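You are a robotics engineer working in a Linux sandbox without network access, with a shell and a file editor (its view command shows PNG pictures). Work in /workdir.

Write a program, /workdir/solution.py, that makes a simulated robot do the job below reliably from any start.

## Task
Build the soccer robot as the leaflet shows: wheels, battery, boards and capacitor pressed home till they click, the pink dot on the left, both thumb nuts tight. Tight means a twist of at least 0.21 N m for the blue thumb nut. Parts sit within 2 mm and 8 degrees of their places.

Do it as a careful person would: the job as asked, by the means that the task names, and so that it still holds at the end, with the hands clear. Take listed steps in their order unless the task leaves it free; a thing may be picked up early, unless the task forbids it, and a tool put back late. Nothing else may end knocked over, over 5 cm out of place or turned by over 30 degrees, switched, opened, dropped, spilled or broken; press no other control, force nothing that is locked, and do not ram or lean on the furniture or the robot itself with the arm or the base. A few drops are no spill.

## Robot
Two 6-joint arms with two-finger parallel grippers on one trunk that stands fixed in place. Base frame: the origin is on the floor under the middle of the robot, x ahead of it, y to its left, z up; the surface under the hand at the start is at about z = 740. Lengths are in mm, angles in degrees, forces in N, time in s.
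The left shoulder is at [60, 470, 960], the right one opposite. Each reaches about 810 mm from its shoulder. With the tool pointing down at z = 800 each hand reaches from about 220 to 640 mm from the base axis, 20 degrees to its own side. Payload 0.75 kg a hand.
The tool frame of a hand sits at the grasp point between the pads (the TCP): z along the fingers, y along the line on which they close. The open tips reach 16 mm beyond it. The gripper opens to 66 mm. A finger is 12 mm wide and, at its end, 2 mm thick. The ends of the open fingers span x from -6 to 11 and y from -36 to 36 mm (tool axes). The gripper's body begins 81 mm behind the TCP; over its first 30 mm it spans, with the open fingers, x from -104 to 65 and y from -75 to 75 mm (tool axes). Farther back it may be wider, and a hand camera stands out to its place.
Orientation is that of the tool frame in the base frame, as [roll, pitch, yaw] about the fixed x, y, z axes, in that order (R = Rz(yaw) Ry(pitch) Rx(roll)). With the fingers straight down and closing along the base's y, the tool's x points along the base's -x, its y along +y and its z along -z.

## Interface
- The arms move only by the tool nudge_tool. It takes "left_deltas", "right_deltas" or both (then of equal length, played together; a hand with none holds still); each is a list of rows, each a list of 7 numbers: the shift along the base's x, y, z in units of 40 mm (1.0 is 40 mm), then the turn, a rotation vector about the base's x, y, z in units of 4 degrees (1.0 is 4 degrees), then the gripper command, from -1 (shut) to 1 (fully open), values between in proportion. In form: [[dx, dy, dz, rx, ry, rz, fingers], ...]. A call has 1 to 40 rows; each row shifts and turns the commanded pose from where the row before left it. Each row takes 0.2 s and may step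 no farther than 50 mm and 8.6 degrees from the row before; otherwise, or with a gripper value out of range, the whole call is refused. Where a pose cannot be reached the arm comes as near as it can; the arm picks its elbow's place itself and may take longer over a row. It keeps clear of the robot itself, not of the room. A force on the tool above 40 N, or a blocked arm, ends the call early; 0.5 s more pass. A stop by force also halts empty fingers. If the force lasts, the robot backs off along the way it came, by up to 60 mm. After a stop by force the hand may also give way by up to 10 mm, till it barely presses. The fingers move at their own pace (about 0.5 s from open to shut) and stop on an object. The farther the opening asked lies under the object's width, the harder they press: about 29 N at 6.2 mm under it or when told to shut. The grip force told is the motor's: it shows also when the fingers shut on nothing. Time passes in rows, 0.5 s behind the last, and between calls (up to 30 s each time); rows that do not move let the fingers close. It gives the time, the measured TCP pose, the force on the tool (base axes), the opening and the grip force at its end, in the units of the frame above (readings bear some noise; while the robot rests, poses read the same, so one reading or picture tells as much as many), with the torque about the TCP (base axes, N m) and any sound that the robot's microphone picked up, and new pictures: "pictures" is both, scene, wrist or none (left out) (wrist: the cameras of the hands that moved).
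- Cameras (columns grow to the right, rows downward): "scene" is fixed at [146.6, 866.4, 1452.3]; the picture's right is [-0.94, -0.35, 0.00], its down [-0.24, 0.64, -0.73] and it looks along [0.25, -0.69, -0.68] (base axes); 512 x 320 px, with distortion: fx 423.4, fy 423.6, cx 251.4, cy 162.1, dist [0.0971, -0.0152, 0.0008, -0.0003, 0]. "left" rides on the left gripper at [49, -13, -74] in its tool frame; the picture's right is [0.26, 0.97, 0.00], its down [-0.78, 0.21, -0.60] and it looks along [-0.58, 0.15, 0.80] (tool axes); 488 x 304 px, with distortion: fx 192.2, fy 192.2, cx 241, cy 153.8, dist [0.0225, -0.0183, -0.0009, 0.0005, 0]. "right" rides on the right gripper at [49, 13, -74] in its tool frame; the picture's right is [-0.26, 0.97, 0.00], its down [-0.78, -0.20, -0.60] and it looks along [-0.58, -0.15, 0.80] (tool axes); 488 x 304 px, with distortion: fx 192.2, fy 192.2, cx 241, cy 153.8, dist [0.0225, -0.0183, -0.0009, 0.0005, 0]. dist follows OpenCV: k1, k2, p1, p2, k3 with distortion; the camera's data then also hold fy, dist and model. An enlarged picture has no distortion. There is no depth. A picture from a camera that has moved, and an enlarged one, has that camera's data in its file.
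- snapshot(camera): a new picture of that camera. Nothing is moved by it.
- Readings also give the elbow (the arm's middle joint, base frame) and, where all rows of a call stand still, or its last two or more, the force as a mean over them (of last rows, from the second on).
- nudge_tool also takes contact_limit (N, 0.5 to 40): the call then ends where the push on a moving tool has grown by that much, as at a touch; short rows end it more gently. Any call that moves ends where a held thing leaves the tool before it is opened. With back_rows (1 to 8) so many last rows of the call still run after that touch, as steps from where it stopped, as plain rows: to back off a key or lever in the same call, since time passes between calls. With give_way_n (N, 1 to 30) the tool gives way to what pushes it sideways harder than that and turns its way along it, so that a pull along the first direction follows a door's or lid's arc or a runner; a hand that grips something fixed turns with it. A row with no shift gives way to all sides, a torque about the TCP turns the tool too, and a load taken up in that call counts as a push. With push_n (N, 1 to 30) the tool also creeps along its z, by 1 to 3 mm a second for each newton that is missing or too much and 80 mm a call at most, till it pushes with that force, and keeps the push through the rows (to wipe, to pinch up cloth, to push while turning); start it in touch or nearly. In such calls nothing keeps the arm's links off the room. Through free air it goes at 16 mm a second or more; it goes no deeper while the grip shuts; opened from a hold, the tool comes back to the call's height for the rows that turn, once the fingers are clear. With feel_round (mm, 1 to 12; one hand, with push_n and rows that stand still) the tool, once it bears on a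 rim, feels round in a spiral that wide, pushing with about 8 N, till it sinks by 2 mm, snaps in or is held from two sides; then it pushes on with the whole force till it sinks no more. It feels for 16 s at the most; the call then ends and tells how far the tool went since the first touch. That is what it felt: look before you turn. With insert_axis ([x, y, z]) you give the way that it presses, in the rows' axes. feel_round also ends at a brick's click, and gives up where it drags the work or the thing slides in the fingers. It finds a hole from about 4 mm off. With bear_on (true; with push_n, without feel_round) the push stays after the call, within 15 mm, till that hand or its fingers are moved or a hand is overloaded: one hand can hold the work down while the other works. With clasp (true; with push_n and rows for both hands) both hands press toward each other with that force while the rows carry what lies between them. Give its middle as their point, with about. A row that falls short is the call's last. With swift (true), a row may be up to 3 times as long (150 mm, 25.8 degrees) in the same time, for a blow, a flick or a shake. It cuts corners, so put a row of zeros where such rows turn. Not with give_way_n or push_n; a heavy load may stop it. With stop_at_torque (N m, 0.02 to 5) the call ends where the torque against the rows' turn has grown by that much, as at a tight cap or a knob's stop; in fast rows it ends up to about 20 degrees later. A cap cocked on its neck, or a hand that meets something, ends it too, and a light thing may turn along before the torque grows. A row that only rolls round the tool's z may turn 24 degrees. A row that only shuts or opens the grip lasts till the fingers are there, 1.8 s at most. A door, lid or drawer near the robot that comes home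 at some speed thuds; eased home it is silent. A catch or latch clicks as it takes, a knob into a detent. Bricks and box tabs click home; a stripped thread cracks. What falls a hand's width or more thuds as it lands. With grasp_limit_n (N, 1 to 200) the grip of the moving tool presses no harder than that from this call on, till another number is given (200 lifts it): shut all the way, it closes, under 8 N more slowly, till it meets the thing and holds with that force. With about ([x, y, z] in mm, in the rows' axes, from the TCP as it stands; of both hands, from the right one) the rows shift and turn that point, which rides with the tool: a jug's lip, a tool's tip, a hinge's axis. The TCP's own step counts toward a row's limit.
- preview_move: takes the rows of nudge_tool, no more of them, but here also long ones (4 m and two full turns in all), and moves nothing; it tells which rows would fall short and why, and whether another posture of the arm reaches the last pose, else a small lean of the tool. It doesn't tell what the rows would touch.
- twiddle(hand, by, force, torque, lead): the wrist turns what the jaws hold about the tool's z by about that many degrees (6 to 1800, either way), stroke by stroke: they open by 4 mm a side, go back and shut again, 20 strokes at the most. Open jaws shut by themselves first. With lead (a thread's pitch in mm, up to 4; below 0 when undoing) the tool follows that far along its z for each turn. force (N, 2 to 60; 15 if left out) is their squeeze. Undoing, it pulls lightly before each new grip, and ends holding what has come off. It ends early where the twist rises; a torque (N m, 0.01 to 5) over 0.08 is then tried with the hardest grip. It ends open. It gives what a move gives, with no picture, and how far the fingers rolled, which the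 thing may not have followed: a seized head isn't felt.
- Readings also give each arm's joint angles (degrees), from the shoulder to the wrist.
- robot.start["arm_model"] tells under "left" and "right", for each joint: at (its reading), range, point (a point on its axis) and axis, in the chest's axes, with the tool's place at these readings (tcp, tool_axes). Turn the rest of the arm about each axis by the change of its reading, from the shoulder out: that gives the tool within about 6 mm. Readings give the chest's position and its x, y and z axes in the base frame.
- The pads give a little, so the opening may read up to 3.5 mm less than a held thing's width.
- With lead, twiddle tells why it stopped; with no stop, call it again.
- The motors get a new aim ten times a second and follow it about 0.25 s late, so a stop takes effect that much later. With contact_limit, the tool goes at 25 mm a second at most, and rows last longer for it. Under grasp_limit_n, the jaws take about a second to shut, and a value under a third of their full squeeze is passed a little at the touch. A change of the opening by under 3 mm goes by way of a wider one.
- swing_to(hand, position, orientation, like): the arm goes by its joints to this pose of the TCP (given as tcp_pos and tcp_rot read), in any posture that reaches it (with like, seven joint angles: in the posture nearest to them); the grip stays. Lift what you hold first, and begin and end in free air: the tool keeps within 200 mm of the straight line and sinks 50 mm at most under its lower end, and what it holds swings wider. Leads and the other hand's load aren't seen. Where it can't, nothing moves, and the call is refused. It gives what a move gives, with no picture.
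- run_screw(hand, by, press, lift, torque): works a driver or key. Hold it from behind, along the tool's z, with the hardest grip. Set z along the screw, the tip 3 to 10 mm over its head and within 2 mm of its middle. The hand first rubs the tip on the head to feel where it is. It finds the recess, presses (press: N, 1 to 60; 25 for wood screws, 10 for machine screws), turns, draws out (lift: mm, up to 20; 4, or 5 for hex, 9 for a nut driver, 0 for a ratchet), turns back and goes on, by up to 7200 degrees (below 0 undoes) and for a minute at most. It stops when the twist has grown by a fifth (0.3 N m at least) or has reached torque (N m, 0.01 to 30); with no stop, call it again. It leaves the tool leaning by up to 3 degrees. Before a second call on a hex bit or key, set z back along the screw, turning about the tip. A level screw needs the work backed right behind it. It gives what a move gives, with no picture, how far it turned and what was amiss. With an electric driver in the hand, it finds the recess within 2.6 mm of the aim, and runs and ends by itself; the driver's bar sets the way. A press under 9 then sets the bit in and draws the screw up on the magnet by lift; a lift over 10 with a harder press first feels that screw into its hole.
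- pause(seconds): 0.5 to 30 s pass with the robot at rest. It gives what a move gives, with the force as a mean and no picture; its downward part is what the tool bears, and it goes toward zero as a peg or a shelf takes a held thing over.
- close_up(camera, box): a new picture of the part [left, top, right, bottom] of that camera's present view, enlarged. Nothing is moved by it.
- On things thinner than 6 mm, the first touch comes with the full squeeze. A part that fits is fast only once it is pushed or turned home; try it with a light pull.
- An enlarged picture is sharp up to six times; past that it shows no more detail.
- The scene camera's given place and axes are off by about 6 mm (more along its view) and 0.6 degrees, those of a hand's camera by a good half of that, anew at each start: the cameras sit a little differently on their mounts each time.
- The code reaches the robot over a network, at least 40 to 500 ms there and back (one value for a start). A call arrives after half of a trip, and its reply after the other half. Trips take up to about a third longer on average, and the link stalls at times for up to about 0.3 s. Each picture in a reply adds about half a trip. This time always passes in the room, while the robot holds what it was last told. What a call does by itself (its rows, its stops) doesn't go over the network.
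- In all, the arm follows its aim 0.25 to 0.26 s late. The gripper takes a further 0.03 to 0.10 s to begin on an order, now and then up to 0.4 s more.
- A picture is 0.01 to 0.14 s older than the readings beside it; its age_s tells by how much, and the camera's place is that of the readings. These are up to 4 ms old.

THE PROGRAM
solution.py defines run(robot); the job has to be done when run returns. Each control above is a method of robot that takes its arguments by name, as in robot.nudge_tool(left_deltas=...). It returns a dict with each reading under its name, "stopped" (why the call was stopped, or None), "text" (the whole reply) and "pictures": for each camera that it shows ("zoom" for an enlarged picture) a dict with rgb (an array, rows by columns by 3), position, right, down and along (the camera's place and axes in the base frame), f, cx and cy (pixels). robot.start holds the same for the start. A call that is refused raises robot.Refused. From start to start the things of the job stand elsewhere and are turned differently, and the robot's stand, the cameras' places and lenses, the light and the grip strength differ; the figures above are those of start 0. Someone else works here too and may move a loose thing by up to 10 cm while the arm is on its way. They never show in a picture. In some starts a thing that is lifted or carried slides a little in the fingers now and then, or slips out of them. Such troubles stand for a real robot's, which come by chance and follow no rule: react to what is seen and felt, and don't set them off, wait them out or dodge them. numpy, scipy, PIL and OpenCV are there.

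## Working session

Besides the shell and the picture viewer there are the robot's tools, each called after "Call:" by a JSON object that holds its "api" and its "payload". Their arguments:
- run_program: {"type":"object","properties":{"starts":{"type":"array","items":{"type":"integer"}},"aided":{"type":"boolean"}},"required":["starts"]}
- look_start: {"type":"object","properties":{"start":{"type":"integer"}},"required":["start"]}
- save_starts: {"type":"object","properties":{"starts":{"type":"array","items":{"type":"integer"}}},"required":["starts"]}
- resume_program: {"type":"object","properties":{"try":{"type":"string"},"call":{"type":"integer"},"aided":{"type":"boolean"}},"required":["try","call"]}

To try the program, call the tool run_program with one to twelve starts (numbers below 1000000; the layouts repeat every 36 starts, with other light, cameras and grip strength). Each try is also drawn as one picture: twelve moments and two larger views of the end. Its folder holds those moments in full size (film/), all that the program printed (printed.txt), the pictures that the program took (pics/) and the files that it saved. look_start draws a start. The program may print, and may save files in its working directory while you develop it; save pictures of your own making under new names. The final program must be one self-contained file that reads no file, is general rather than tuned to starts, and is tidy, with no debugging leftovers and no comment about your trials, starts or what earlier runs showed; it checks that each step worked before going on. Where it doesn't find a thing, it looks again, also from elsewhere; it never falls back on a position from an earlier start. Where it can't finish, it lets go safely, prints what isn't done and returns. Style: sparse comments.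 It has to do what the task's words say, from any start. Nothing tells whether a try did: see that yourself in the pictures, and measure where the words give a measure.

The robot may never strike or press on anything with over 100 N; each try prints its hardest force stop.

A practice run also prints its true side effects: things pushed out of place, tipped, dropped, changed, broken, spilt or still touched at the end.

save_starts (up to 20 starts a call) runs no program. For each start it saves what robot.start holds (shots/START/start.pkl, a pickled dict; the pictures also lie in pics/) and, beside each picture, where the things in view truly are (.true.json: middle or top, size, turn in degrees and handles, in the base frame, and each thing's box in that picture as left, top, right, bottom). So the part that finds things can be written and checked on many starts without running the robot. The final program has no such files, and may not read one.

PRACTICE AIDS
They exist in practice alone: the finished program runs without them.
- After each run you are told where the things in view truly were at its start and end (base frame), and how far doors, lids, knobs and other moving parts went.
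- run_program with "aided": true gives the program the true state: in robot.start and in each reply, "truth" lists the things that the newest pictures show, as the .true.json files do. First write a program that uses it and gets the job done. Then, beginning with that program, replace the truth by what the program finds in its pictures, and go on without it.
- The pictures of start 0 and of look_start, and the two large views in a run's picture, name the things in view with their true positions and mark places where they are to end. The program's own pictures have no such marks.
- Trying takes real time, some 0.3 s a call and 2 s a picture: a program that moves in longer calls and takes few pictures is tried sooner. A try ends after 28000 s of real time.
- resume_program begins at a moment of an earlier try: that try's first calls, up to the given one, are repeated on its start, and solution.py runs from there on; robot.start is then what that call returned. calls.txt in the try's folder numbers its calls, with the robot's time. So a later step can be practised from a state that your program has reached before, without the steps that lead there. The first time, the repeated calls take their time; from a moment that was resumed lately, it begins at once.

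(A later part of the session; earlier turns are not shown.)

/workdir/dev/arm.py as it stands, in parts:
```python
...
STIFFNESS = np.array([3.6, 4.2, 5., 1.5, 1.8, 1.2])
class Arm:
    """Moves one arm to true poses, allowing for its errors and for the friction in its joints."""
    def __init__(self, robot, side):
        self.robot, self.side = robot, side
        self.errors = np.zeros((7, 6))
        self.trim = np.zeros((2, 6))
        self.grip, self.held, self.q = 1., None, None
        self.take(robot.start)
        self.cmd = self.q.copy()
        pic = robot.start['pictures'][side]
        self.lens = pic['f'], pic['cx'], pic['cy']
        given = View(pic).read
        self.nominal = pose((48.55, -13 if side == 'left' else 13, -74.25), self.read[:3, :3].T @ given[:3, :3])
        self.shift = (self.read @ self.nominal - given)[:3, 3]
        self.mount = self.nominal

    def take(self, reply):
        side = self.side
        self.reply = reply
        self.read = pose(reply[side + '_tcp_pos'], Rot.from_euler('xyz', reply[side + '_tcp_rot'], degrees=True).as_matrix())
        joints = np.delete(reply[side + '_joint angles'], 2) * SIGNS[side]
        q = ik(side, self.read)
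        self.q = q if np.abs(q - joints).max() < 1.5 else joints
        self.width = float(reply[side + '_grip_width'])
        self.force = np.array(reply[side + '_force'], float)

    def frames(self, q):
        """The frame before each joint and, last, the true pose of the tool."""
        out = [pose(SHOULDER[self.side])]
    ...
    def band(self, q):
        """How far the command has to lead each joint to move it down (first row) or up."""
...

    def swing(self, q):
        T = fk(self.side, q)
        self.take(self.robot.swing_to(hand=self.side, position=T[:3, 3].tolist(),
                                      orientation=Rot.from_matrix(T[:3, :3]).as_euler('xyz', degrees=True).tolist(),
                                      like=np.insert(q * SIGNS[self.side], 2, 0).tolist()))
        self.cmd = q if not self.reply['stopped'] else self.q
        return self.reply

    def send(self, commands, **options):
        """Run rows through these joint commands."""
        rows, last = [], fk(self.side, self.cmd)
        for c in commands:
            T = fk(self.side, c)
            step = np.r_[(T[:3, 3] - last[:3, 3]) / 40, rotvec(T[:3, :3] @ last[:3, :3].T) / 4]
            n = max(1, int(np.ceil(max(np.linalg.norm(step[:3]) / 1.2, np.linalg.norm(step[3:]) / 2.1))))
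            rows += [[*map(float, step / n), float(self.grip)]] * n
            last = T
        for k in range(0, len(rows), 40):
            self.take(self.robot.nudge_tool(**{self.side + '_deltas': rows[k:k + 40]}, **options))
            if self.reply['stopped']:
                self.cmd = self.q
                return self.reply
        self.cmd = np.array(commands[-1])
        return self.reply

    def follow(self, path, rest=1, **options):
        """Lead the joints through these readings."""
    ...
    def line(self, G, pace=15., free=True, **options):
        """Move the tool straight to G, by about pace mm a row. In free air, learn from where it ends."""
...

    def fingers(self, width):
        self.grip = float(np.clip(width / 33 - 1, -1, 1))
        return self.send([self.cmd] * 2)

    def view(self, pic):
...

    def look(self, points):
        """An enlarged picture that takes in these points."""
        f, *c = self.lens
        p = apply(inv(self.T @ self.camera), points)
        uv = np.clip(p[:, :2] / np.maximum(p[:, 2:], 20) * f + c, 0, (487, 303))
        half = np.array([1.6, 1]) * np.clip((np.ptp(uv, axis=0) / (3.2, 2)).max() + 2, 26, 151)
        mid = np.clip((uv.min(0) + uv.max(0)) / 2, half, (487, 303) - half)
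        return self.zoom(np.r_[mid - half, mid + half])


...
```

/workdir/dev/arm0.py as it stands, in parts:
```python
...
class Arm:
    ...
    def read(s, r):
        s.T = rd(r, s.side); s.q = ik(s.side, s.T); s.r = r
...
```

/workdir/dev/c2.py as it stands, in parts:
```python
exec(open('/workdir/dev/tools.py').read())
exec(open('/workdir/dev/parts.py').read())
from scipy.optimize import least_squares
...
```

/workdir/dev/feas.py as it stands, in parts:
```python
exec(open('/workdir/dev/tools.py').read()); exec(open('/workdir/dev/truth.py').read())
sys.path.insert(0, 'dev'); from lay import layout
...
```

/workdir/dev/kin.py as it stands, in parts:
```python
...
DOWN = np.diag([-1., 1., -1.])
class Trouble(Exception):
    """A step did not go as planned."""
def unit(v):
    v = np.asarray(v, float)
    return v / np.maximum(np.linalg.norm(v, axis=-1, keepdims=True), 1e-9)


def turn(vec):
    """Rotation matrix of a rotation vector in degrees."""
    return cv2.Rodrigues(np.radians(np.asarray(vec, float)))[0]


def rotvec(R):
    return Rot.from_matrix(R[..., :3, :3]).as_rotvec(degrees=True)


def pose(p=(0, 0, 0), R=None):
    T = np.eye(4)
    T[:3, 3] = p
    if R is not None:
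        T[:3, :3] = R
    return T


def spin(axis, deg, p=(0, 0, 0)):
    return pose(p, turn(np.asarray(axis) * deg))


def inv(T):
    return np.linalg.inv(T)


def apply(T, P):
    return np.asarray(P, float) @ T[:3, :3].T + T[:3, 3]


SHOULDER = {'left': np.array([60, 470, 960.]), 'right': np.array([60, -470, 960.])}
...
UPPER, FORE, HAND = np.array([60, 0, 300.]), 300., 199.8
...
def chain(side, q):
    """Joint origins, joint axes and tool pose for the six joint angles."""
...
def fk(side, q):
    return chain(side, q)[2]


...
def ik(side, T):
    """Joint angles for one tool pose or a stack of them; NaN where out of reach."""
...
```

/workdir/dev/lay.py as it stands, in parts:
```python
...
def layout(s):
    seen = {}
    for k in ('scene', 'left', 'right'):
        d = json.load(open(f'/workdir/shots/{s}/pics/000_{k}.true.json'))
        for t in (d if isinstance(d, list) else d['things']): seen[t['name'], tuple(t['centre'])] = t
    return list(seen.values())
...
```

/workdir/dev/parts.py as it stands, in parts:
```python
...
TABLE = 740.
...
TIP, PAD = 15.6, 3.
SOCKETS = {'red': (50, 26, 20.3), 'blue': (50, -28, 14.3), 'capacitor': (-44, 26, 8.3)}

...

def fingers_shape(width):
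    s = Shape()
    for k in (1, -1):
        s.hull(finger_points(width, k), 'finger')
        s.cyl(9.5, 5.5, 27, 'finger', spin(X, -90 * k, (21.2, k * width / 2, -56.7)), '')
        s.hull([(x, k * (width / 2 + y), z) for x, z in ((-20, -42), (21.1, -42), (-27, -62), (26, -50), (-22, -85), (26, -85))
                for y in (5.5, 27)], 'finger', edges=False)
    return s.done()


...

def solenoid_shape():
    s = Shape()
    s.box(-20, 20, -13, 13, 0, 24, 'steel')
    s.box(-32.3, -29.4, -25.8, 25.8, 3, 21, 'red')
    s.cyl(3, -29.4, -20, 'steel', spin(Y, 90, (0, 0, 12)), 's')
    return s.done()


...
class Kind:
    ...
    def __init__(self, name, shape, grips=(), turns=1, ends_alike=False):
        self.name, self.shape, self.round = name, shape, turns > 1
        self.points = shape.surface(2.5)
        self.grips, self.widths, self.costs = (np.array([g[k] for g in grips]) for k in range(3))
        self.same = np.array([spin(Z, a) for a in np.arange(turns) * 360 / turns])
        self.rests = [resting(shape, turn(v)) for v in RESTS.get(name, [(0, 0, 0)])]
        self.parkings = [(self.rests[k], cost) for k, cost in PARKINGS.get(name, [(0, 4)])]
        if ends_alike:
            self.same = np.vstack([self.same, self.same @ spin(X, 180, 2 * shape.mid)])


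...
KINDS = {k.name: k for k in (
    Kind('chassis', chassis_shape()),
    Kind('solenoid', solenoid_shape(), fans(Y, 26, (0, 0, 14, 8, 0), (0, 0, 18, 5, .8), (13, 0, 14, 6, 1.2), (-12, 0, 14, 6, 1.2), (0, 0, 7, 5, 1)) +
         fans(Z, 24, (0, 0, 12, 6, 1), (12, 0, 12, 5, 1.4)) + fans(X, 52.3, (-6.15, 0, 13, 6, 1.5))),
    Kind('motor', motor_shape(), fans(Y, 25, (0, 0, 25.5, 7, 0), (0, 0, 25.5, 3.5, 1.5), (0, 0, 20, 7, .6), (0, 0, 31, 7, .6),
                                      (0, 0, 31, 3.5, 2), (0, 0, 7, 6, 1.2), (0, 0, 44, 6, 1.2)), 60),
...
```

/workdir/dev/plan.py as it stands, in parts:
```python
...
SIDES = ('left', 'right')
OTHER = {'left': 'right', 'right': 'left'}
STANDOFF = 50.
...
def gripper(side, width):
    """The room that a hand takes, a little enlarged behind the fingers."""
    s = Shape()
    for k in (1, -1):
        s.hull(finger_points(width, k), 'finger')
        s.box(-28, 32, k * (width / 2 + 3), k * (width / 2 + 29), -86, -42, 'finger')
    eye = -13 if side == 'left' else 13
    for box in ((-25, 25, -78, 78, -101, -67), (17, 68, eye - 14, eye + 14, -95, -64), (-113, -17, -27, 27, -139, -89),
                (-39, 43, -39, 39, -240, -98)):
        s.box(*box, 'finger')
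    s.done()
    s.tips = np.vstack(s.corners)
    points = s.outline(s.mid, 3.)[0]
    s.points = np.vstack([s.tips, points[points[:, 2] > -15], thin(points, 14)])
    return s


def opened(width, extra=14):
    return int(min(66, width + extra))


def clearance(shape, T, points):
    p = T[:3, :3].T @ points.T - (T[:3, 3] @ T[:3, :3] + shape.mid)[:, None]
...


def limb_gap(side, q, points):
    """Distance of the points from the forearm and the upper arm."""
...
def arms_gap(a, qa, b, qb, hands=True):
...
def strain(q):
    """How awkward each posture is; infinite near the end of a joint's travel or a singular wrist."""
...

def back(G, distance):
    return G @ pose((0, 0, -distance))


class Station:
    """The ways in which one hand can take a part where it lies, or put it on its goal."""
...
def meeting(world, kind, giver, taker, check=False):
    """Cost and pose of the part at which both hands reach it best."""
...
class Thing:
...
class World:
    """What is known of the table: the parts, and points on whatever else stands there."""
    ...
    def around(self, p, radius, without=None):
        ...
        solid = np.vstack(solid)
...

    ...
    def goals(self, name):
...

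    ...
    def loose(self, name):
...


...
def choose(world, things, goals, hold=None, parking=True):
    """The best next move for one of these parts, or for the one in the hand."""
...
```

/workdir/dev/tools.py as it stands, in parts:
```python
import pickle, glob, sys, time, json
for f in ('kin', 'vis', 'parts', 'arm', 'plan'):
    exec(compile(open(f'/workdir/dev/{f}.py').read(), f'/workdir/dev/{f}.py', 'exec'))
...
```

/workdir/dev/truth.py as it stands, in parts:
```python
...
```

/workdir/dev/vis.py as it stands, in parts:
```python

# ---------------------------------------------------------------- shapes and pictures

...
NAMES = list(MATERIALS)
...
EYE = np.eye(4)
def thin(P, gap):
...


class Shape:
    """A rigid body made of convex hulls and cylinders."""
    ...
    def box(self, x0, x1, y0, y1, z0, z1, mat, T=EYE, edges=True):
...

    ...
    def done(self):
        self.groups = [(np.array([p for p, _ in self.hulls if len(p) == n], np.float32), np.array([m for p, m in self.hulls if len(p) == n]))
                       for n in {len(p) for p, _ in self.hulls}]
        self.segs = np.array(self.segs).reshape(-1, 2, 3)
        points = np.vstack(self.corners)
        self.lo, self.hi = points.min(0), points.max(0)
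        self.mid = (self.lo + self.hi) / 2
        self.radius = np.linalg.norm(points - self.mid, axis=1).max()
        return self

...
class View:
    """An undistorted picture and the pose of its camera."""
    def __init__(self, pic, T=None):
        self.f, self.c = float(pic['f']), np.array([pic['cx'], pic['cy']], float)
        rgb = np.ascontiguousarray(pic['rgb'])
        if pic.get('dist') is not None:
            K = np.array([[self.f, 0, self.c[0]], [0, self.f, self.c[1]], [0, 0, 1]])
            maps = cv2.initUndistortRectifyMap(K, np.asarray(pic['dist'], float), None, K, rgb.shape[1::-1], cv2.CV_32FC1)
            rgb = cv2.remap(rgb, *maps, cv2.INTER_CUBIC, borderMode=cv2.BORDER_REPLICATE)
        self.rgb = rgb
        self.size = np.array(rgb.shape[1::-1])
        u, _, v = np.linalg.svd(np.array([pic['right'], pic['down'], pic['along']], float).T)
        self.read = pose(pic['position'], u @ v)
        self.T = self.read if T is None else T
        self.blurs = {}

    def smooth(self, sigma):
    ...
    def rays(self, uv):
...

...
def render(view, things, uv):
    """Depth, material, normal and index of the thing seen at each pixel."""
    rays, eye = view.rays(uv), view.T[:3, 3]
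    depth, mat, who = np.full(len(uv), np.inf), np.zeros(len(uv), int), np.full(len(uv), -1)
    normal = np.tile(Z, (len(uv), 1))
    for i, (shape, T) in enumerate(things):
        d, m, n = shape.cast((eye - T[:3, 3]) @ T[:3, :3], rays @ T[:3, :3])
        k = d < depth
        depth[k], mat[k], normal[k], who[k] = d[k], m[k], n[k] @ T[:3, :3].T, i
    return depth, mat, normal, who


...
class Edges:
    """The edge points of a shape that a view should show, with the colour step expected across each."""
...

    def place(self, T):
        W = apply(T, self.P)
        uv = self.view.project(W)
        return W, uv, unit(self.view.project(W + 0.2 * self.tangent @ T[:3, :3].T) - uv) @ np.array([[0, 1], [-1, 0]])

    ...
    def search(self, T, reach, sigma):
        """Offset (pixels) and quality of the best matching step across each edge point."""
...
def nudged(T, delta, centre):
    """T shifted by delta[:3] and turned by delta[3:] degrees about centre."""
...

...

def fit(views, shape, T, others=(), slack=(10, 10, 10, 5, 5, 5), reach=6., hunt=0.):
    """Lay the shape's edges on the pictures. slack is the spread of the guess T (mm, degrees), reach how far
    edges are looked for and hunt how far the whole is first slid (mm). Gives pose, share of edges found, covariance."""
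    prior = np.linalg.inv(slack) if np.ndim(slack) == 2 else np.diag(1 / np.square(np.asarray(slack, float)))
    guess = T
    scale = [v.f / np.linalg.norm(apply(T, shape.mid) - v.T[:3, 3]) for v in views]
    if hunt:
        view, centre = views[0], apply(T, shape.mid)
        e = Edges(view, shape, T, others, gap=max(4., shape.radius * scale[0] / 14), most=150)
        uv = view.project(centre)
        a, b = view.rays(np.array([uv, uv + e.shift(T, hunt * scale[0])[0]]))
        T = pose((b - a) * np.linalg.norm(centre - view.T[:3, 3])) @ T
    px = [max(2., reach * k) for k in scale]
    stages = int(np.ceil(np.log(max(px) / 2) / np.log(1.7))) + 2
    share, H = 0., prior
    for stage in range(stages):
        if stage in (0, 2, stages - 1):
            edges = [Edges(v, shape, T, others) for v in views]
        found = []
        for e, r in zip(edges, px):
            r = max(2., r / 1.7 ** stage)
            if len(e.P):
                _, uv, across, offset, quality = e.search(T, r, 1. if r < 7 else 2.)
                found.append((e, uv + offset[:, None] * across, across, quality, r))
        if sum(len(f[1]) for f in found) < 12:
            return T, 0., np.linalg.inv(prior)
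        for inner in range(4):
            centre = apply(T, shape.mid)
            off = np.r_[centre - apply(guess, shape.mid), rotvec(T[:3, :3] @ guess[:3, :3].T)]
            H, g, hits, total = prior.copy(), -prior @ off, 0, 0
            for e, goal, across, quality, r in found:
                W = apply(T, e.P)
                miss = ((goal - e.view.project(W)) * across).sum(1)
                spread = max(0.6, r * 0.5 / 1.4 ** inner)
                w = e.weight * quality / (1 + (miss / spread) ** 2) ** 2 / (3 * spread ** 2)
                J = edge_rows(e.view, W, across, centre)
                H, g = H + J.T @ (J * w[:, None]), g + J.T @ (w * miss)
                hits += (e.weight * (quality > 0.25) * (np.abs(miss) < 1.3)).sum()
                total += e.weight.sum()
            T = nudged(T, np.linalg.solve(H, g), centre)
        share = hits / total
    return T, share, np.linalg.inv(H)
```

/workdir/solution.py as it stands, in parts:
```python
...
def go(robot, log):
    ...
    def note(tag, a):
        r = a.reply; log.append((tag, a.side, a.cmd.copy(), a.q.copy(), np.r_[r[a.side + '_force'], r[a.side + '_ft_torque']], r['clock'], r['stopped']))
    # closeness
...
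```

```bash
cd /workdir; timeout 570 ./py dev/feas.py 0 4 7 9 10 11 & timeout 570 ./py dev/feas.py 12 13 14 16 18 19; wait; ./py - <<'E'
import sys; sys.path.insert(0,'dev'); from lay import layout
for t in layout(2):
    if 'spacer' in t['name']: print(t)
E
```

```text
12 [0. 0.] sol L0 mot L6 mot L7 mot R8 mot L11t whe L4 whe L4 whe L10T whe L10H dec R3 bat R1 cap R1 blu R1 red R2 spa L0 spa L0 bar R1 nut L0 nut R0 15s
0 [0. 0.] sol L0 mot L6 mot L8 mot L7H mot L11t whe L4 whe L4 whe R8 whe L12T dec R3 bat R1 cap R1 blu R1 red R2 spa L0 spa R0 bar R1 nut L0 nut R0 19s
13 [ 0. 50.] sol L0 mot L6 mot L6 mot L8 mot L11t whe L4 whe L4 whe L6 whe L13H dec R5 bat R4T cap R1 blu R2 red L2 spa L0 spa R0 bar L1 nut L0 nut L0 13s
4 [0. 0.] sol L1 mot L6 mot L7 mot L7H whe L4 whe L7 whe L9T whe L12T dec R4 bat R1 cap R1 blu R1 red R2 spa L0 spa L0 bar R1 nut L0 nut R0 14s
14 [  0. -50.] sol L12 mot L7 mot L7 mot L7H mot L10T whe L4 whe L5 whe L10T whe L11T dec R2 bat R0 cap R0 blu R1 red R1 spa R0 spa R1 bar R1 nut R0 nut L0 23s
7 [50.  0.] sol L7T mot L3 mot R7 mot L9 mot L13t whe L4 whe L6 whe L9H whe L13H dec R6 bat R9T cap R1 blu R2 red R11H spa L0 spa R0 bar R1 nut L0 nut R1 20s
9 [ 0. 50.] sol R6T mot L6 mot L6 mot L7 mot R11H whe L4 whe L4 whe L6 whe L12T dec R6 bat R6 cap R1 blu R2 red L2 spa L0 spa L0 bar L1 nut L0 nut L0 11s
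16 [50. 50.] sol L7T mot L6 mot L7 mot R7H mot L14t whe L4 whe L6 whe L14H whe L16HH dec R10H bat R4T cap R9T blu R11H red L6 spa L0 spa R1 bar L2 nut L0 nut L1 20s
10 [  0. -50.] sol L4T mot L7 mot L7 mot L8H mot R9 whe L4 whe R5 whe L10T whe L21HH dec R2 bat R0 cap R0 blu R1 red R1 spa L0 spa L1 bar R1 nut R0 nut L0 18s
18 [ 0. 50.] sol L8T mot L6 mot L6 mot L7 mot L11t whe L4 whe L4 whe L6 whe L13H dec R7 bat R6 cap R1 blu R2 red L2 spa L0 spa R0 bar L1 nut L0 nut L0 14s
11 [  0. -50.] sol L1 mot R6 mot L7 mot L7 mot L7H whe L4 whe L5 whe L9T whe L11T dec R2 bat R0 cap R0 blu R1 red R1 spa R0 spa L0 bar R1 nut R0 nut L0 19s
19 [   0. -150.] sol R10T mot R6 mot R7 mot L7H mot L7H whe L4 whe R4 whe L7 whe L10T dec R1 bat R0 cap R0 blu R0 red R0 spa R0 spa R4 bar R0 nut R0 nut R0 22s
{'name': 'white spacer', 'centre': [331.0, -169.0, 760.0], 'size': [18.0, 18.0, 40.0], 'yaw': -121.0, 'tilt': 0, 'foot_top_z': [740.0, 780.0], 'box': [220, 55, 233, 70]}
{'name': 'white spacer', 'centre': [584.0, -63.0, 760.0], 'size': [18.0, 18.0, 40.0], 'yaw': 129.0, 'tilt': 0, 'foot_top_z': [740.0, 780.0], 'box': [292, 157, 304, 173]}
```

```bash
cd /workdir; ./py - <<'E'
s = open('/workdir/dev/vis.py').read()
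s = s.replace('''def fit(views, shape, T, others=(), slack=(10, 10, 10, 5, 5, 5), reach=6., hunt=0.):
    """Lay the shape's edges on the pictures. slack is the spread of the guess T (mm, degrees), reach how far
    edges are looked for and hunt how far the whole is first slid (mm). Gives pose, share of edges found, covariance."""''',
'''def spread(slack, T=EYE):
    """Covariance of a pose that may be off by slack (mm, degrees) along the axes of T."""
    R = np.kron(np.eye(2), T[:3, :3])
    return R @ np.diag(np.square(slack)) @ R.T


def fit(views, shape, T, others=(), slack=(10, 10, 10, 5, 5, 5), reach=6., hunt=0., riders=()):
    """Lay the edges of a shape and of its riders on the pictures. slack is the spread of the guess T, reach how far
    edges are looked for and hunt how far the whole is first slid (mm). Gives pose, share of edges found, covariance."""''')
s = s.replace("""    prior = np.linalg.inv(slack) if np.ndim(slack) == 2 else np.diag(1 / np.square(np.asarray(slack, float)))""", """    prior = np.linalg.inv(slack if np.ndim(slack) == 2 else spread(slack))""")
s = s.replace("""            edges = [Edges(v, shape, T, others) for v in views]
        found = []
        for e, r in zip(edges, px):
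            r = max(2., r / 1.7 ** stage)
""", """            bodies = [(shape, T), *((s, T @ offset) for s, offset in riders)]
            edges = [Edges(v, *body, [*bodies[:k], *bodies[k + 1:], *others]).within(inv(T) @ body[1])
                     for v in views for k, body in enumerate(bodies)]
        found = []
        for e in edges:
            r = max(2., px[views.index(e.view)] / 1.7 ** stage)
""")
s = s.replace("""                spread = max(0.6, r * 0.5 / 1.4 ** inner)
                w = e.weight * quality / (1 + (miss / spread) ** 2) ** 2 / (3 * spread ** 2)""", """                width = max(0.6, r * 0.5 / 1.4 ** inner)
                w = e.weight * quality / (1 + (miss / width) ** 2) ** 2 / (3 * width ** 2)""")
s = s.replace("""    def place(self, T):""", """    def within(self, T):
        self.P, self.tangent = apply(T, self.P), self.tangent @ T[:3, :3].T
        return self

    def place(self, T):""")
s = s.replace("""        k = d < depth
        depth[k], mat[k], normal[k], who[k] = d[k], m[k], n[k] @ T[:3, :3].T, i
""", """        k = d < depth
        depth[k], mat[k], normal[k], who[k] = d[k], m[k], n[k] @ T[:3, :3].T, i
    mat[(who < 0) & ((rays[:, 2] > -0.25) | (not view.on_table))] = NAMES.index('any')
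""")
s = s.replace("        self.blurs = {}\n", "        self.blurs, self.on_table = {}, True\n")
open('/workdir/dev/vis.py','w').write(s)
s = open('/workdir/dev/parts.py').read()
s = s.replace("def fingers_shape(width):", "@lru_cache(64)\ndef fingers_shape(width):")
open('/workdir/dev/parts.py','w').write(s)
s = open('/workdir/dev/arm.py').read()
s = s.replace("""        self.grip, self.held, self.q = 1., None, None
""", """        self.grip, self.held, self.hold, self.heard = 1., None, None, ''
""")
s = s.replace("""        self.force = np.array(reply[side + '_force'], float)
""", """        self.force = np.array(reply[side + '_force'], float)
        self.heard += ' '.join(line for line in reply.get('text', '').splitlines() if 'sound' in line)
        trace('reply', self, reply)
""")
a, b = s.index("    def swing(self, q):"), s.index("    def send(")
s = s[:a] + s[b:]
s = s.replace('''    def fingers(self, width):
        self.grip = float(np.clip(width / 33 - 1, -1, 1))
        return self.send([self.cmd] * 2)
''', '''    def miss(self, G, point=(0, 0, 0)):
        """Shift of a point of the tool, and turn, from here to G."""
        T = self.T
        return np.r_[apply(G, point) - apply(T, point), rotvec(G[:3, :3] @ T[:3, :3].T)]

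    def settle(self, G, within=0.6, point=(0, 0, 0), tries=4, **options):
        for _ in range(tries):
            miss = self.miss(G, point)
            if np.linalg.norm(miss[:3]) < within and np.linalg.norm(miss[3:]) < 0.7:
                break
            self.line(G, **options)

    def push(self, G, force, point=(0, 0, 0), rows=2):
        """Aim at G and bear on with this force, acting at a point of the tool."""
        q = self.aim(G)
        joints, axes, T = chain(self.side, q)
        torque = np.cross(axes, apply(T, point) - joints) @ force / 1000
        low, high = self.band(q)
        goal = q + (low + high) / 2 + (high - low) / 2 * np.clip(2 * torque, -1, 1) + torque / STIFFNESS
        return self.send([*np.linspace(self.cmd, goal, rows + 1)[1:], goal])

    def relax(self):
        return self.send([self.q + self.band(self.q).mean(0)] * 2)

    def fingers(self, width, **options):
        self.grip = float(np.clip(width / 33 - 1, -1, 1))
        return self.send([self.cmd], **options)
''')
s = s.replace('''    def look(self, points):
        """An enlarged picture that takes in these points."""''', '''    def look(self, points):
        """An enlarged picture that takes in these points, as far as the camera sees them."""''')
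open('/workdir/dev/arm.py','w').write(s)
s = open('/workdir/dev/tools.py').read()
s = s.replace("for f in (", "def trace(*a, **k): pass\nfor f in (", 1).replace("'plan')", "'plan', 'job')")
open('/workdir/dev/tools.py','w').write(s)
E
cat > dev/job.py <<'E'


# ---------------------------------------------------------------- the work

CLICKS = ('solenoid', 'motor', 'wheel', 'battery', 'capacitor', 'blue', 'red')


class Dropped(Trouble):
    """The part is no longer in the hand."""


def box_round(thing, T=None, margin=0.):
    shape = thing.kind.shape
    corners = np.array(np.meshgrid(*np.c_[shape.lo - margin, shape.hi + margin])).reshape(3, -1).T
    return apply(thing.T if T is None else T, corners)


def misfit(kind, T, goal):
    """Shift of the part's middle and its turn from T to the goal, leaving out turns that change nothing."""
    shift = apply(goal, kind.shape.mid) - apply(T, kind.shape.mid)
    if kind.round:
        a, b = T[:3, 2], goal[:3, 2] * (np.sign(T[:3, 2] @ goal[:3, 2]) if kind.name == 'spacer' else 1)
        return np.r_[shift, unit(np.cross(a, b)) * np.degrees(np.arccos(np.clip(a @ b, -1, 1)))]
    return np.r_[shift, rotvec(goal[:3, :3] @ T[:3, :3].T)]


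class Job:
    def __init__(self, robot):
        self.robot, self.world = robot, World()
        self.arms = {side: Arm(robot, side) for side in SIDES}

    # ---- moving

    def route(self, arm, goal):
        """Joint readings that lead to the goal clear of everything, lifted as far as that takes."""
        world, side, other = self.world, arm.side, self.arms[OTHER[arm.side]]
        points = thin(np.vstack(world.around(SHOULDER[side], 1100, arm.held)), 7)
        tall = thin(points[points[:, 2] > TABLE + 60], 20)
        bodies = [(gripper(side, opened(max(arm.width, 33 * arm.grip + 33), 1)), EYE)]
        if arm.held:
            bodies.append((arm.held.kind.bounds, inv(arm.hold.grip)))

        def room(q):
            T = fk(side, q + arm.offsets)
            near = points[np.abs(points - T[:3, 3]).max(1) < 270]
            gaps = [min(clearance(shape, T @ H, near), apply(T @ H, shape.tips)[:, 2].min() - TABLE) for shape, H in bodies]
            return min(*gaps, limb_gap(side, q, tall), arms_gap(side, q + arm.offsets, other.side, other.q + other.offsets) / 3)

        ends = np.array([arm.q, goal])
        apart = np.abs(np.diff(ends, axis=0)[0]) @ (8, 8, 5, 3, 3, 1.2)
        s = (1 - np.cos(np.linspace(0, np.pi, int(apart / 45) + 4)))[:, None] / 2
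        floor = np.minimum(11, np.minimum(room(arm.q) - 1 + s * apart / 12, room(goal) - 1 + (1 - s) * apart / 12))[:, 0]
        best = -np.inf, None
        for lift, draw in ((0, 0), (30, 0), (70, 0), (120, 30), (180, 80), (120, 150), (250, 150)):
            path = ends[0] + s * (ends[1] - ends[0])
            if lift:
                u = np.linspace(0, 1, len(s))
                for k in range(1, len(s) - 1):
                    path[k, :3] = raised(side, path[k], *np.multiply((lift, draw), min(1, 3.5 * u[k], 3.5 - 3.5 * u[k])))
            gap = min(room(q) - f for q, f in zip(path[1:-1], floor[1:-1]))
            best = max(best, (gap, path), key=lambda b: b[0])
            if gap >= 0:
                break
        trace('route', side, best[0], lift, len(s))
        if best[0] < -6:
            raise Trouble('no free way for the %s arm' % side)
        return best[1][1:]

    def travel(self, arm, G):
        q = arm.aim(G)
        if np.isnan(q).any():
            raise Trouble('a pose is out of reach')
        arm.follow(self.route(arm, q))
        self.check(arm)

    def check(self, arm):
        if arm.held and arm.width < max(arm.hold.width - 7, -1):
            raise Dropped('the %s slipped out' % arm.held.kind.name)
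        if arm.reply['stopped']:
            raise Trouble('the %s arm was stopped: %s' % (arm.side, arm.reply['stopped']))

    def rest(self, arm):
        k = 1 if arm.side == 'left' else -1
        if k * arm.T[1, 3] < 420 or arm.T[2, 3] < 930:
            self.travel(arm, pose((380, 470 * k, 980), DOWN))

    # ---- seeing

    def scenery(self, view, *without):
        things = [(t.kind.shape, t.T) for t in self.world.things if t not in without and t is not self.world.carried]
        for arm in self.arms.values():
            things.append((fingers_shape(round(arm.width, 1)), view.tool if arm is view.arm else arm.T))
            if arm.held and arm.held not in without:
                things.append((arm.held.kind.shape, arm.T @ inv(arm.hold.grip)))
        eye, ahead = view.T[:3, 3], view.rays(view.size / 2)
        cone = np.arctan(np.linalg.norm(view.size) / 2 / view.f)
        return [(shape, T) for shape, T in things for to in [apply(T, shape.mid) - eye]
                if np.arccos(unit(to) @ ahead) < cone + np.arcsin(min(1, shape.radius / np.linalg.norm(to)))]

    def sight(self, view, slack=(2, 2, 2, .5, .5, .5)):
        """The correction that lays the assembly as it is known on the assembly in this picture."""
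        chassis = self.world.chassis
        riders = [t for t in self.world.things if t.fitted and t.kind.name in ('motor', 'deck', 'solenoid')]
        T, share, cov = fit([view], chassis.kind.shape, chassis.T, self.scenery(view, chassis, *riders), slack, 1.5 * slack[0],
                            riders=[(t.kind.shape, inv(chassis.T) @ t.T) for t in riders])
        trace('sight', view, [(t.kind.shape, T @ inv(chassis.T) @ t.T) for t in (chassis, *riders)], self.scenery(view, chassis, *riders), share, T, chassis.T, cov)
        return T @ inv(chassis.T) if share > 0.4 else EYE

    def feel(self, arm, view, fix=EYE, loose=1.):
        """Measure how the part sits in the hand."""
        thing = arm.held
        T = view.tool @ inv(arm.hold.grip)
        others = [(shape, U if shape is fingers_shape(round(arm.width, 1)) else fix @ U) for shape, U in self.scenery(view, thing)]
        tries = []
        for scale, hunt in ((loose, 0), (3, 8)):
            slack = spread(np.multiply((1.5, .5, 1.5, 1, 2.5, 1), scale), view.tool)
            tries.append(fit([view], thing.kind.shape, T, others, slack, 1.2 + scale, hunt))
            if tries[0][1] > 0.7:
                break
        found, share, cov = max(tries, key=lambda t: t[1])
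        trace('feel', view, [(thing.kind.shape, found)], others, share, inv(view.tool) @ found, inv(view.tool) @ T, cov)
        if share > 0.4:
            arm.hold = arm.hold._replace(grip=inv(found) @ view.tool)
        return share

    # ---- taking

    def take(self, thing, hold):
        arm, kind = self.arms[hold.side], thing.kind
        self.rest(self.arms[OTHER[hold.side]])
        grip = inv(thing.T) @ hold.part @ hold.grip
        arm.grip = 1.
        self.travel(arm, back(thing.T @ grip, STANDOFF))
        for distance, slack in ((25, (4, 4, 1.5, .5, .5, 5)), (0, (1.5, 1.5, 1, .4, .4, 2))):
            view = arm.look(box_round(thing, margin=3 * slack[0]))
            T, share, cov = fit([view], kind.shape, thing.T, self.scenery(view, thing), slack, slack[0], 2.5 * slack[0])
            trace('find', view, [(kind.shape, T)], self.scenery(view, thing), share, T, thing.T, cov)
            if share < 0.45:
                raise Trouble('the %s is not where it was' % kind.name)
            if kind.round:
                grip = inv(T) @ nudged(thing.T @ grip, misfit(kind, thing.T, T), thing.centre)
                hold = hold._replace(part=T @ grip @ inv(hold.grip))
            thing.T = T
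            arm.grip = opened(hold.width) / 33 - 1
            arm.line(back(T @ grip, distance), pace=10)
            self.check(arm)
        arm.settle(thing.T @ grip, 1., tries=2)
        arm.fingers(0)
        trace('note', 'gripped', kind.name, arm.width, hold.width, arm.miss(thing.T @ grip))
        if abs(arm.width - hold.width + 1.5) > 4.5:
            raise Trouble('the %s is not in the grip' % kind.name)
        arm.held = self.world.carried = thing
        arm.hold = hold
        arm.line(pose(Z * 45) @ arm.T, pace=10, free=False)
        self.check(arm)
        self.feel(arm, arm.look(box_round(thing, arm.T @ inv(hold.grip), 6)))

    def hand_over(self, giver, taker_hold):
        thing, taker = giver.held, self.arms[taker_hold.side]
        cost, T = meeting(self.world, thing.kind, giver.hold, taker_hold, True)
        if T is None:
            raise Trouble('the hands cannot meet')
        self.travel(giver, T @ giver.hold.grip)
        taker.grip = 1.
        self.travel(taker, back(T @ taker_hold.grip, STANDOFF))
        T = giver.T @ inv(giver.hold.grip)
        for distance, slack in ((22, (2.5, 2.5, 2.5, 1.5, 1.5, 1.5)), (0, (1.2, 1.2, 1.2, 1, 1, 1))):
            view = taker.look(box_round(thing, T, 20))
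            view.on_table = False
            hand = fingers_shape(round(giver.width, 1))
            others = [(s, U) for s, U in self.scenery(view, thing) if s is not hand or U is view.tool]
            found, share, cov = fit([view], thing.kind.shape, T, others, slack, 1.5 * slack[0], riders=[(hand, giver.hold.grip)])
            trace('meet', view, [(thing.kind.shape, found), (hand, found @ giver.hold.grip)], others, share, found, T, cov)
            if share > 0.4:
                T = found
            taker.grip = opened(taker_hold.width) / 33 - 1
            taker.line(back(T @ taker_hold.grip, distance), pace=10)
            self.check(taker)
        taker.settle(T @ taker_hold.grip, 0.8, tries=2)
        taker.fingers(0)
        trace('note', 'taken', taker.width, taker_hold.width, taker.miss(T @ taker_hold.grip))
        if abs(taker.width - taker_hold.width + 1.5) > 4.5:
            raise Trouble('the %s did not change hands' % thing.kind.name)
        giver.fingers(opened(giver.hold.width, 9))
        taker.held, taker.hold, giver.held = thing, taker_hold, None
        giver.line(back(giver.T, STANDOFF), pace=10)
        self.rest(giver)
        view = taker.look(box_round(thing, taker.T @ inv(taker_hold.grip), 6))
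        view.on_table = False
        self.feel(taker, view, loose=1.5)
        return taker

    # ---- putting

    def align(self, arm, seat, way, height):
        """Bring the part over its seat, as the camera shows both. Gives the tool's pose at the seat."""
        thing = arm.held
        for turn_ in range(4):
            T = arm.T @ inv(arm.hold.grip)
            view = arm.look(np.vstack([box_round(thing, T, 5), box_round(thing, seat, 35)]))
            fix = self.sight(view)
            self.feel(arm, view, fix)
            T = arm.T @ inv(arm.hold.grip)
            aim = pose(way * height) @ fix @ seat
            miss = misfit(thing.kind, T, aim)
            G = nudged(arm.T, miss, apply(T, thing.kind.shape.mid))
            lead = apply(inv(arm.T), apply(T, thing.kind.shape.mid) - way * thing.kind.lead)
            off = arm.miss(G, lead)[:3]
            trace('note', 'align', off, miss[3:])
            if np.linalg.norm(np.cross(off, way)) < 0.6 and abs(off @ way) < 2 and np.linalg.norm(miss[3:]) < 1.2:
                break
            arm.settle(G, 0.5, lead, pace=8)
            self.check(arm)
        return pose(-way * height) @ G, lead

    def put(self, arm, goal):
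        thing, way = arm.held, goal.way
        name = thing.kind.name
        place = min((Station(self.world, arm.side, thing, goal, arm.hold, askew).best(0) for askew in (False, True)), key=lambda h: h.cost)
        if not np.isfinite(place.cost):
            raise Trouble('the %s cannot be put on its place with this grip' % name)
        self.travel(arm, pose(way * (goal.stroke + 22)) @ place.part @ arm.hold.grip)
        arm.line(pose(way * (goal.stroke + 7)) @ place.part @ arm.hold.grip, pace=8)
        arm.heard = ''
        if goal.final:
            G, lead = self.align(arm, place.part, way, goal.stroke + 3)
        else:
            G, lead = place.part @ arm.hold.grip, np.zeros(3)
        left = -arm.miss(G, lead)[:3] @ way
        while left > 0.8:
            step = 3 if left > goal.stroke - 7 or left < 8 else min(15, left - 5)
            arm.line(pose(way * max(left - step, 0)) @ G, pace=5, free=False)
            was, left = left, -arm.miss(G, lead)[:3] @ way
            trace('note', 'down', left, arm.miss(pose(way * left) @ G, lead), arm.force, arm.heard)
            self.check(arm)
            if was - left < 0.3 * min(step, was):
                break
        for force in (6, 12, 18, 24, 30) if name in CLICKS and goal.final else (4,):
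            if 'click' in arm.heard:
                break
            arm.push(G, -way * force, lead)
            trace('note', 'push', force, arm.miss(G, lead), arm.force, arm.heard, arm.reply['stopped'])
            if arm.reply['stopped']:
                break
        arm.relax()
        arm.fingers(opened(arm.hold.width, 5))
        thing.T, thing.fitted = goal.T if goal.final else place.part, goal.final
        arm.held = self.world.carried = None
        arm.line(back(arm.T, 30), pace=8)
        arm.grip = 1.
        arm.line(pose(Z * 15) @ back(arm.T, 20))
        if goal.final:
            view = arm.look(box_round(thing, margin=35))
            thing.fitted = False
            fix = self.sight(view)
            thing.fitted = True
            others = [(shape, U if U is view.tool else fix @ U) for shape, U in self.scenery(view, thing)]
            T, share, cov = fit([view], thing.kind.shape, fix @ thing.T, others, (2, 2, 3, 3, 3, 3), 3)
            trace('after', view, [(thing.kind.shape, T)], others, share, inv(fix) @ T, thing.T, cov)

    def fit_one(self, name):
        world = self.world
        way = choose(world, world.loose(name), world.goals(name))
        if way.thing is None:
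            raise Trouble('no way to fit the %s' % name)
        trace('note', 'WAY', name, way.hold.side, way.cost, way.goal and way.goal.final, way.taker and way.taker.side, way.hold.grip[:3, 2:].T.ravel())
        self.take(way.thing, way.hold)
        arm = self.arms[way.hold.side]
        while way.taker:
            arm = self.hand_over(arm, way.taker)
            way = choose(world, [arm.held], world.goals(name), arm.hold)
            if way.thing is None:
                raise Trouble('no way to fit the %s' % name)
        self.put(arm, way.goal)

    # ---- getting to know the arms

    def view_pose(self, arm, point, yaw, tilt, roll, distance):
        """A tool pose that shows the point in the part of the picture that the fingers leave free."""
        out = point - SHOULDER[arm.side]
        R = turn(Z * (np.degrees(np.arctan2(out[1], out[0])) + yaw)) @ turn(-Y * tilt) @ DOWN @ turn(Z * roll)
        return pose(point - R @ apply(arm.camera, unit((0, -0.5, 1)) * distance), R)

    def calibrate(self):
        chassis, sights = self.world.chassis, []
        guess, shape = chassis.T, chassis.kind.shape
        for arm in self.arms.values():
            self.rest(self.arms[OTHER[arm.side]])
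            for k, wish in enumerate(((0, 20, 0), (30, 40, 0), (0, 55, 30), (-30, 40, 0), (0, 25, -100), (0, 30, 140))):
                poses = (self.view_pose(arm, chassis.centre, wish[0] * f, wish[1] + more, wish[2], 270) for more in (0, 10, 20, 30) for f in (1, 0.6))
                G = next((G for G in poses if strain(ik(arm.side, G)) < 6), None)
                if G is None:
                    continue
                self.travel(arm, G)
                arm.send([arm.cmd])
                if not any(s[0] is arm for s in sights):
                    view = View(self.robot.close_up(camera=arm.side, box=[120, 60, 360, 210])['pictures']['zoom'], arm.nominal)
                    view.on_table = False
                    T, share, cov = fit([view], fingers_shape(arm.width), EYE, slack=(5, 5, 5, .35, .35, .35), reach=8)
                    trace('mount', view, [(fingers_shape(arm.width), T)], [], share, T, EYE, cov)
                    if share > 0.6:
                        arm.mount = inv(T) @ arm.nominal
                rough = sum(s[0] is arm for s in sights) < 2
                view = arm.look(box_round(chassis, margin=25 if rough else 0))
                others = [(fingers_shape(arm.width), view.tool)]
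                T, share, cov = max((fit([view], shape, nudged(chassis.T, np.r_[0, 0, 0, 0, 0, a], chassis.centre), others, (20, 20, 20, 4, 4, 4), 8, 45)
                                     for a in ((0, 6, -6) if rough else (0,))), key=lambda f: f[1])
                trace('calib', view, [(shape, T)], others, share, T, chassis.T, cov)
                if share > 0.55:
                    sights.append((arm, view.q, inv(view.T) @ T, cov))
                    chassis.T = calibrate(list(self.arms.values()), sights, chassis.T, guess)
        return sights
E
./py - <<'E'
s = open('/workdir/dev/plan.py').read()
s = s.replace('''def back(G, distance):''', '''def raised(side, q, lift, draw):
    """The first three joint angles with the wrist lifted and drawn toward the shoulder."""
    wrist = chain(side, q)[0][4] - SHOULDER[side]
    wrist += Z * lift - unit(wrist * (1, 1, 0)) * min(draw, np.hypot(*wrist[:2]) - 220)
    wrist[:2] *= min(1, np.sqrt(595 ** 2 - wrist[2] ** 2) / np.hypot(*wrist[:2]))
    return ik(side, pose(SHOULDER[side] + wrist + HAND * Z))[:3]


def back(G, distance):''')
open('/workdir/dev/plan.py','w').write(s)
s = open('/workdir/dev/parts.py').read()
s = s.replace("""        self.grips, self.widths""", """        self.bounds = Shape()
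        self.bounds.box(*np.c_[shape.lo, shape.hi].ravel(), 'any')
        self.bounds.done()
        self.lead = 12.5 if name == 'motor' else shape.mid[2] - shape.lo[2]
        self.grips, self.widths""")
open('/workdir/dev/parts.py','w').write(s)
s = open('/workdir/dev/vis.py').read()
s = s.replace("""        points = np.vstack(self.corners)
        self.lo""", """        self.tips = points = np.vstack(self.corners)
        self.lo""")
open('/workdir/dev/vis.py','w').write(s)
s = open('/workdir/dev/plan.py').read()
s = s.replace("    s.tips = np.vstack(s.corners)\n", "")
open('/workdir/dev/plan.py','w').write(s)
E
cat > dev/trace.py <<'E'


import pickle, time, traceback
np.set_printoptions(precision=1, suppress=True, linewidth=200)
LOG = open('log.txt', 'w'); PICS = []; CLOCK = [0., 0]; ROWS = []
def fmt(a):
    if isinstance(a, (float, np.floating)): return '%.1f' % a
    return str(a)
def overlay(view, things, others, text):
    im = (255 * (view.rgb[..., ::-1] / 255.) ** 0.7).astype(np.uint8)
    for i, (shape, T) in enumerate(things):
        e = Edges(view, shape, T, list(others) + things[:i] + things[i + 1:], gap=4, most=1500)
        if not len(e.P): continue
        _, uv, _, off, q = e.search(T, 2., 1.)
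        for p, o, qq in zip(uv, off, q):
            x, y = p.round().astype(int); im[y, x] = (0, 255, 0) if qq > .25 and abs(o) < 1.3 else (0, 0, 255)
    cv2.putText(im, text, (3, 13), 0, 0.45, (0, 255, 255), 1)
    return im
def shape_name(shape):
    return next((k.name for k in KINDS.values() if k.shape is shape), None) or ('fingers', 2 * shape.hi[1] - 54)
def trace(tag, *a):
    if tag == 'reply':
        arm, r = a; CLOCK[0] = r['clock']
        ROWS.append((r['clock'], arm.side, getattr(arm, 'cmd', arm.q).copy(), arm.q.copy(), np.r_[r[arm.side + '_force'], r[arm.side + '_ft_torque']], arm.width))
        extra = [l for l in r.get('text', '').splitlines() if not l.startswith(('left_', 'right_', 'clock', 'chest'))]
        if extra and r['clock'] > 0: print('%.0f   ~' % CLOCK[0], ' | '.join(extra)[:300], file=LOG)
    elif tag == 'note' or tag == 'route':
        if tag == 'note' or a[1] < 0: print('%.0f' % CLOCK[0], *[tag] * (tag == 'route'), *map(fmt, a), file=LOG)
    else:
        view, things, others, share, T, T0, cov = a; n = CLOCK[1] = CLOCK[1] + 1; mid = things[0][0].mid
        print('%.0f #%d' % (CLOCK[0], n), tag, '%.2f' % share, 'moved', apply(T, mid) - apply(T0, mid), rotvec(T[:3, :3] @ T0[:3, :3].T), 'sd', np.sqrt(np.diag(cov)).max().round(2), file=LOG)
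        pickle.dump(dict(tag=tag, rgb=cv2.imencode('.jpg', view.rgb, [1, 97])[1], f=view.f, c=view.c, T=view.T, tool=getattr(view, 'tool', None), on_table=view.on_table, share=share, T0=T0,
                         things=[(shape_name(s), U) for s, U in things], others=[(shape_name(s), U) for s, U in others]), open('f%03d.pkl' % n, 'wb'))
    LOG.flush()
E
cat > dev/t7.py <<'E'

def save(job, name):
    w = job.world
    pickle.dump(dict(arms={s: (a.errors, a.mount, a.trim, a.cmd, a.grip, a.nominal, a.shift, a.lens) for s, a in job.arms.items()}, things=[(t.kind.name, t.T, t.fitted) for t in w.things],
                     clutter=w.clutter, bare=w.bare, meet=w.meeting_point), open(name + '.pkl', 'wb'))
def stub(job):
    w = job.world; seen = {}
    for t in job.robot.start['truth']: seen[t['name'], tuple(t['centre'])] = t
    w.things = [t for t in map(from_truth, seen.values()) if t]
    o = np.round((w.loose('red')[0].centre - (394, -153, 768)) / 50) * 50
    w.chassis = Thing(KINDS['chassis'], pose(o + (450, 40, 774.5))); w.things.append(w.chassis); w.chassis.fitted = True
    w.meeting_point = np.array([320 + o[0] * .6, 0, 950.])
    w.bare = np.mgrid[270 + o[0]:640 + o[0]:15, -450:520:15].reshape(2, -1).T
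    w.clutter = np.vstack([np.mgrid[405:475:5, 215:430:5, 745:765:5].reshape(3, -1).T, np.mgrid[690:700:10, -60:330:10, 750:1000:10].reshape(3, -1).T]) + o
    if not w.loose('capacitor'): w.things.append(Thing(KINDS['capacitor'], spin(Z, -78, o + (444.5, -310, 740))))
    for p in ((257, 96), (270, -70)): w.things.append(Thing(KINDS['nut'], pose(o + (*p, 740))))
def run(robot):
    job = Job(robot)
    try:
        stub(job); job.calibrate(); save(job, 'cal'); trace('note', 'chassis', job.world.chassis.T[:3, 3], rotvec(job.world.chassis.T))
        for name in ('solenoid', 'motor'):
            job.fit_one(name)
        job.fit_one('motor')
    except Exception:
        traceback.print_exc(file=LOG); print(traceback.format_exc()[-600:])
    LOG.flush(); pickle.dump(ROWS, open('rows.pkl', 'wb'))
E
cat > mk <<'E'
#!/bin/bash
cd /workdir/dev; cat kin.py vis.py parts.py arm.py plan.py $(ls find.py 2>/dev/null) job.py trace.py "$@" > ../solution.py; python3 -m py_compile ../solution.py
E
chmod +x mk; ./mk truth.py t7.py; ./py -c "
import pickle; d=pickle.load(open('shots/0/start.pkl','rb')); print(d.keys())"
```

```text
dict_keys(['stopped', 'text', 'clock', 'left_tcp_pos', 'left_tcp_rot', 'left_force', 'left_ft_torque', 'left_grip_width', 'left_grip_force', 'left_joint angles', 'left_elbow', 'right_tcp_pos', 'right_tcp_rot', 'right_force', 'right_ft_torque', 'right_grip_width', 'right_grip_force', 'right_joint angles', 'right_elbow', 'chest position', 'chest axes', 'pictures', 'arm_model'])
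```

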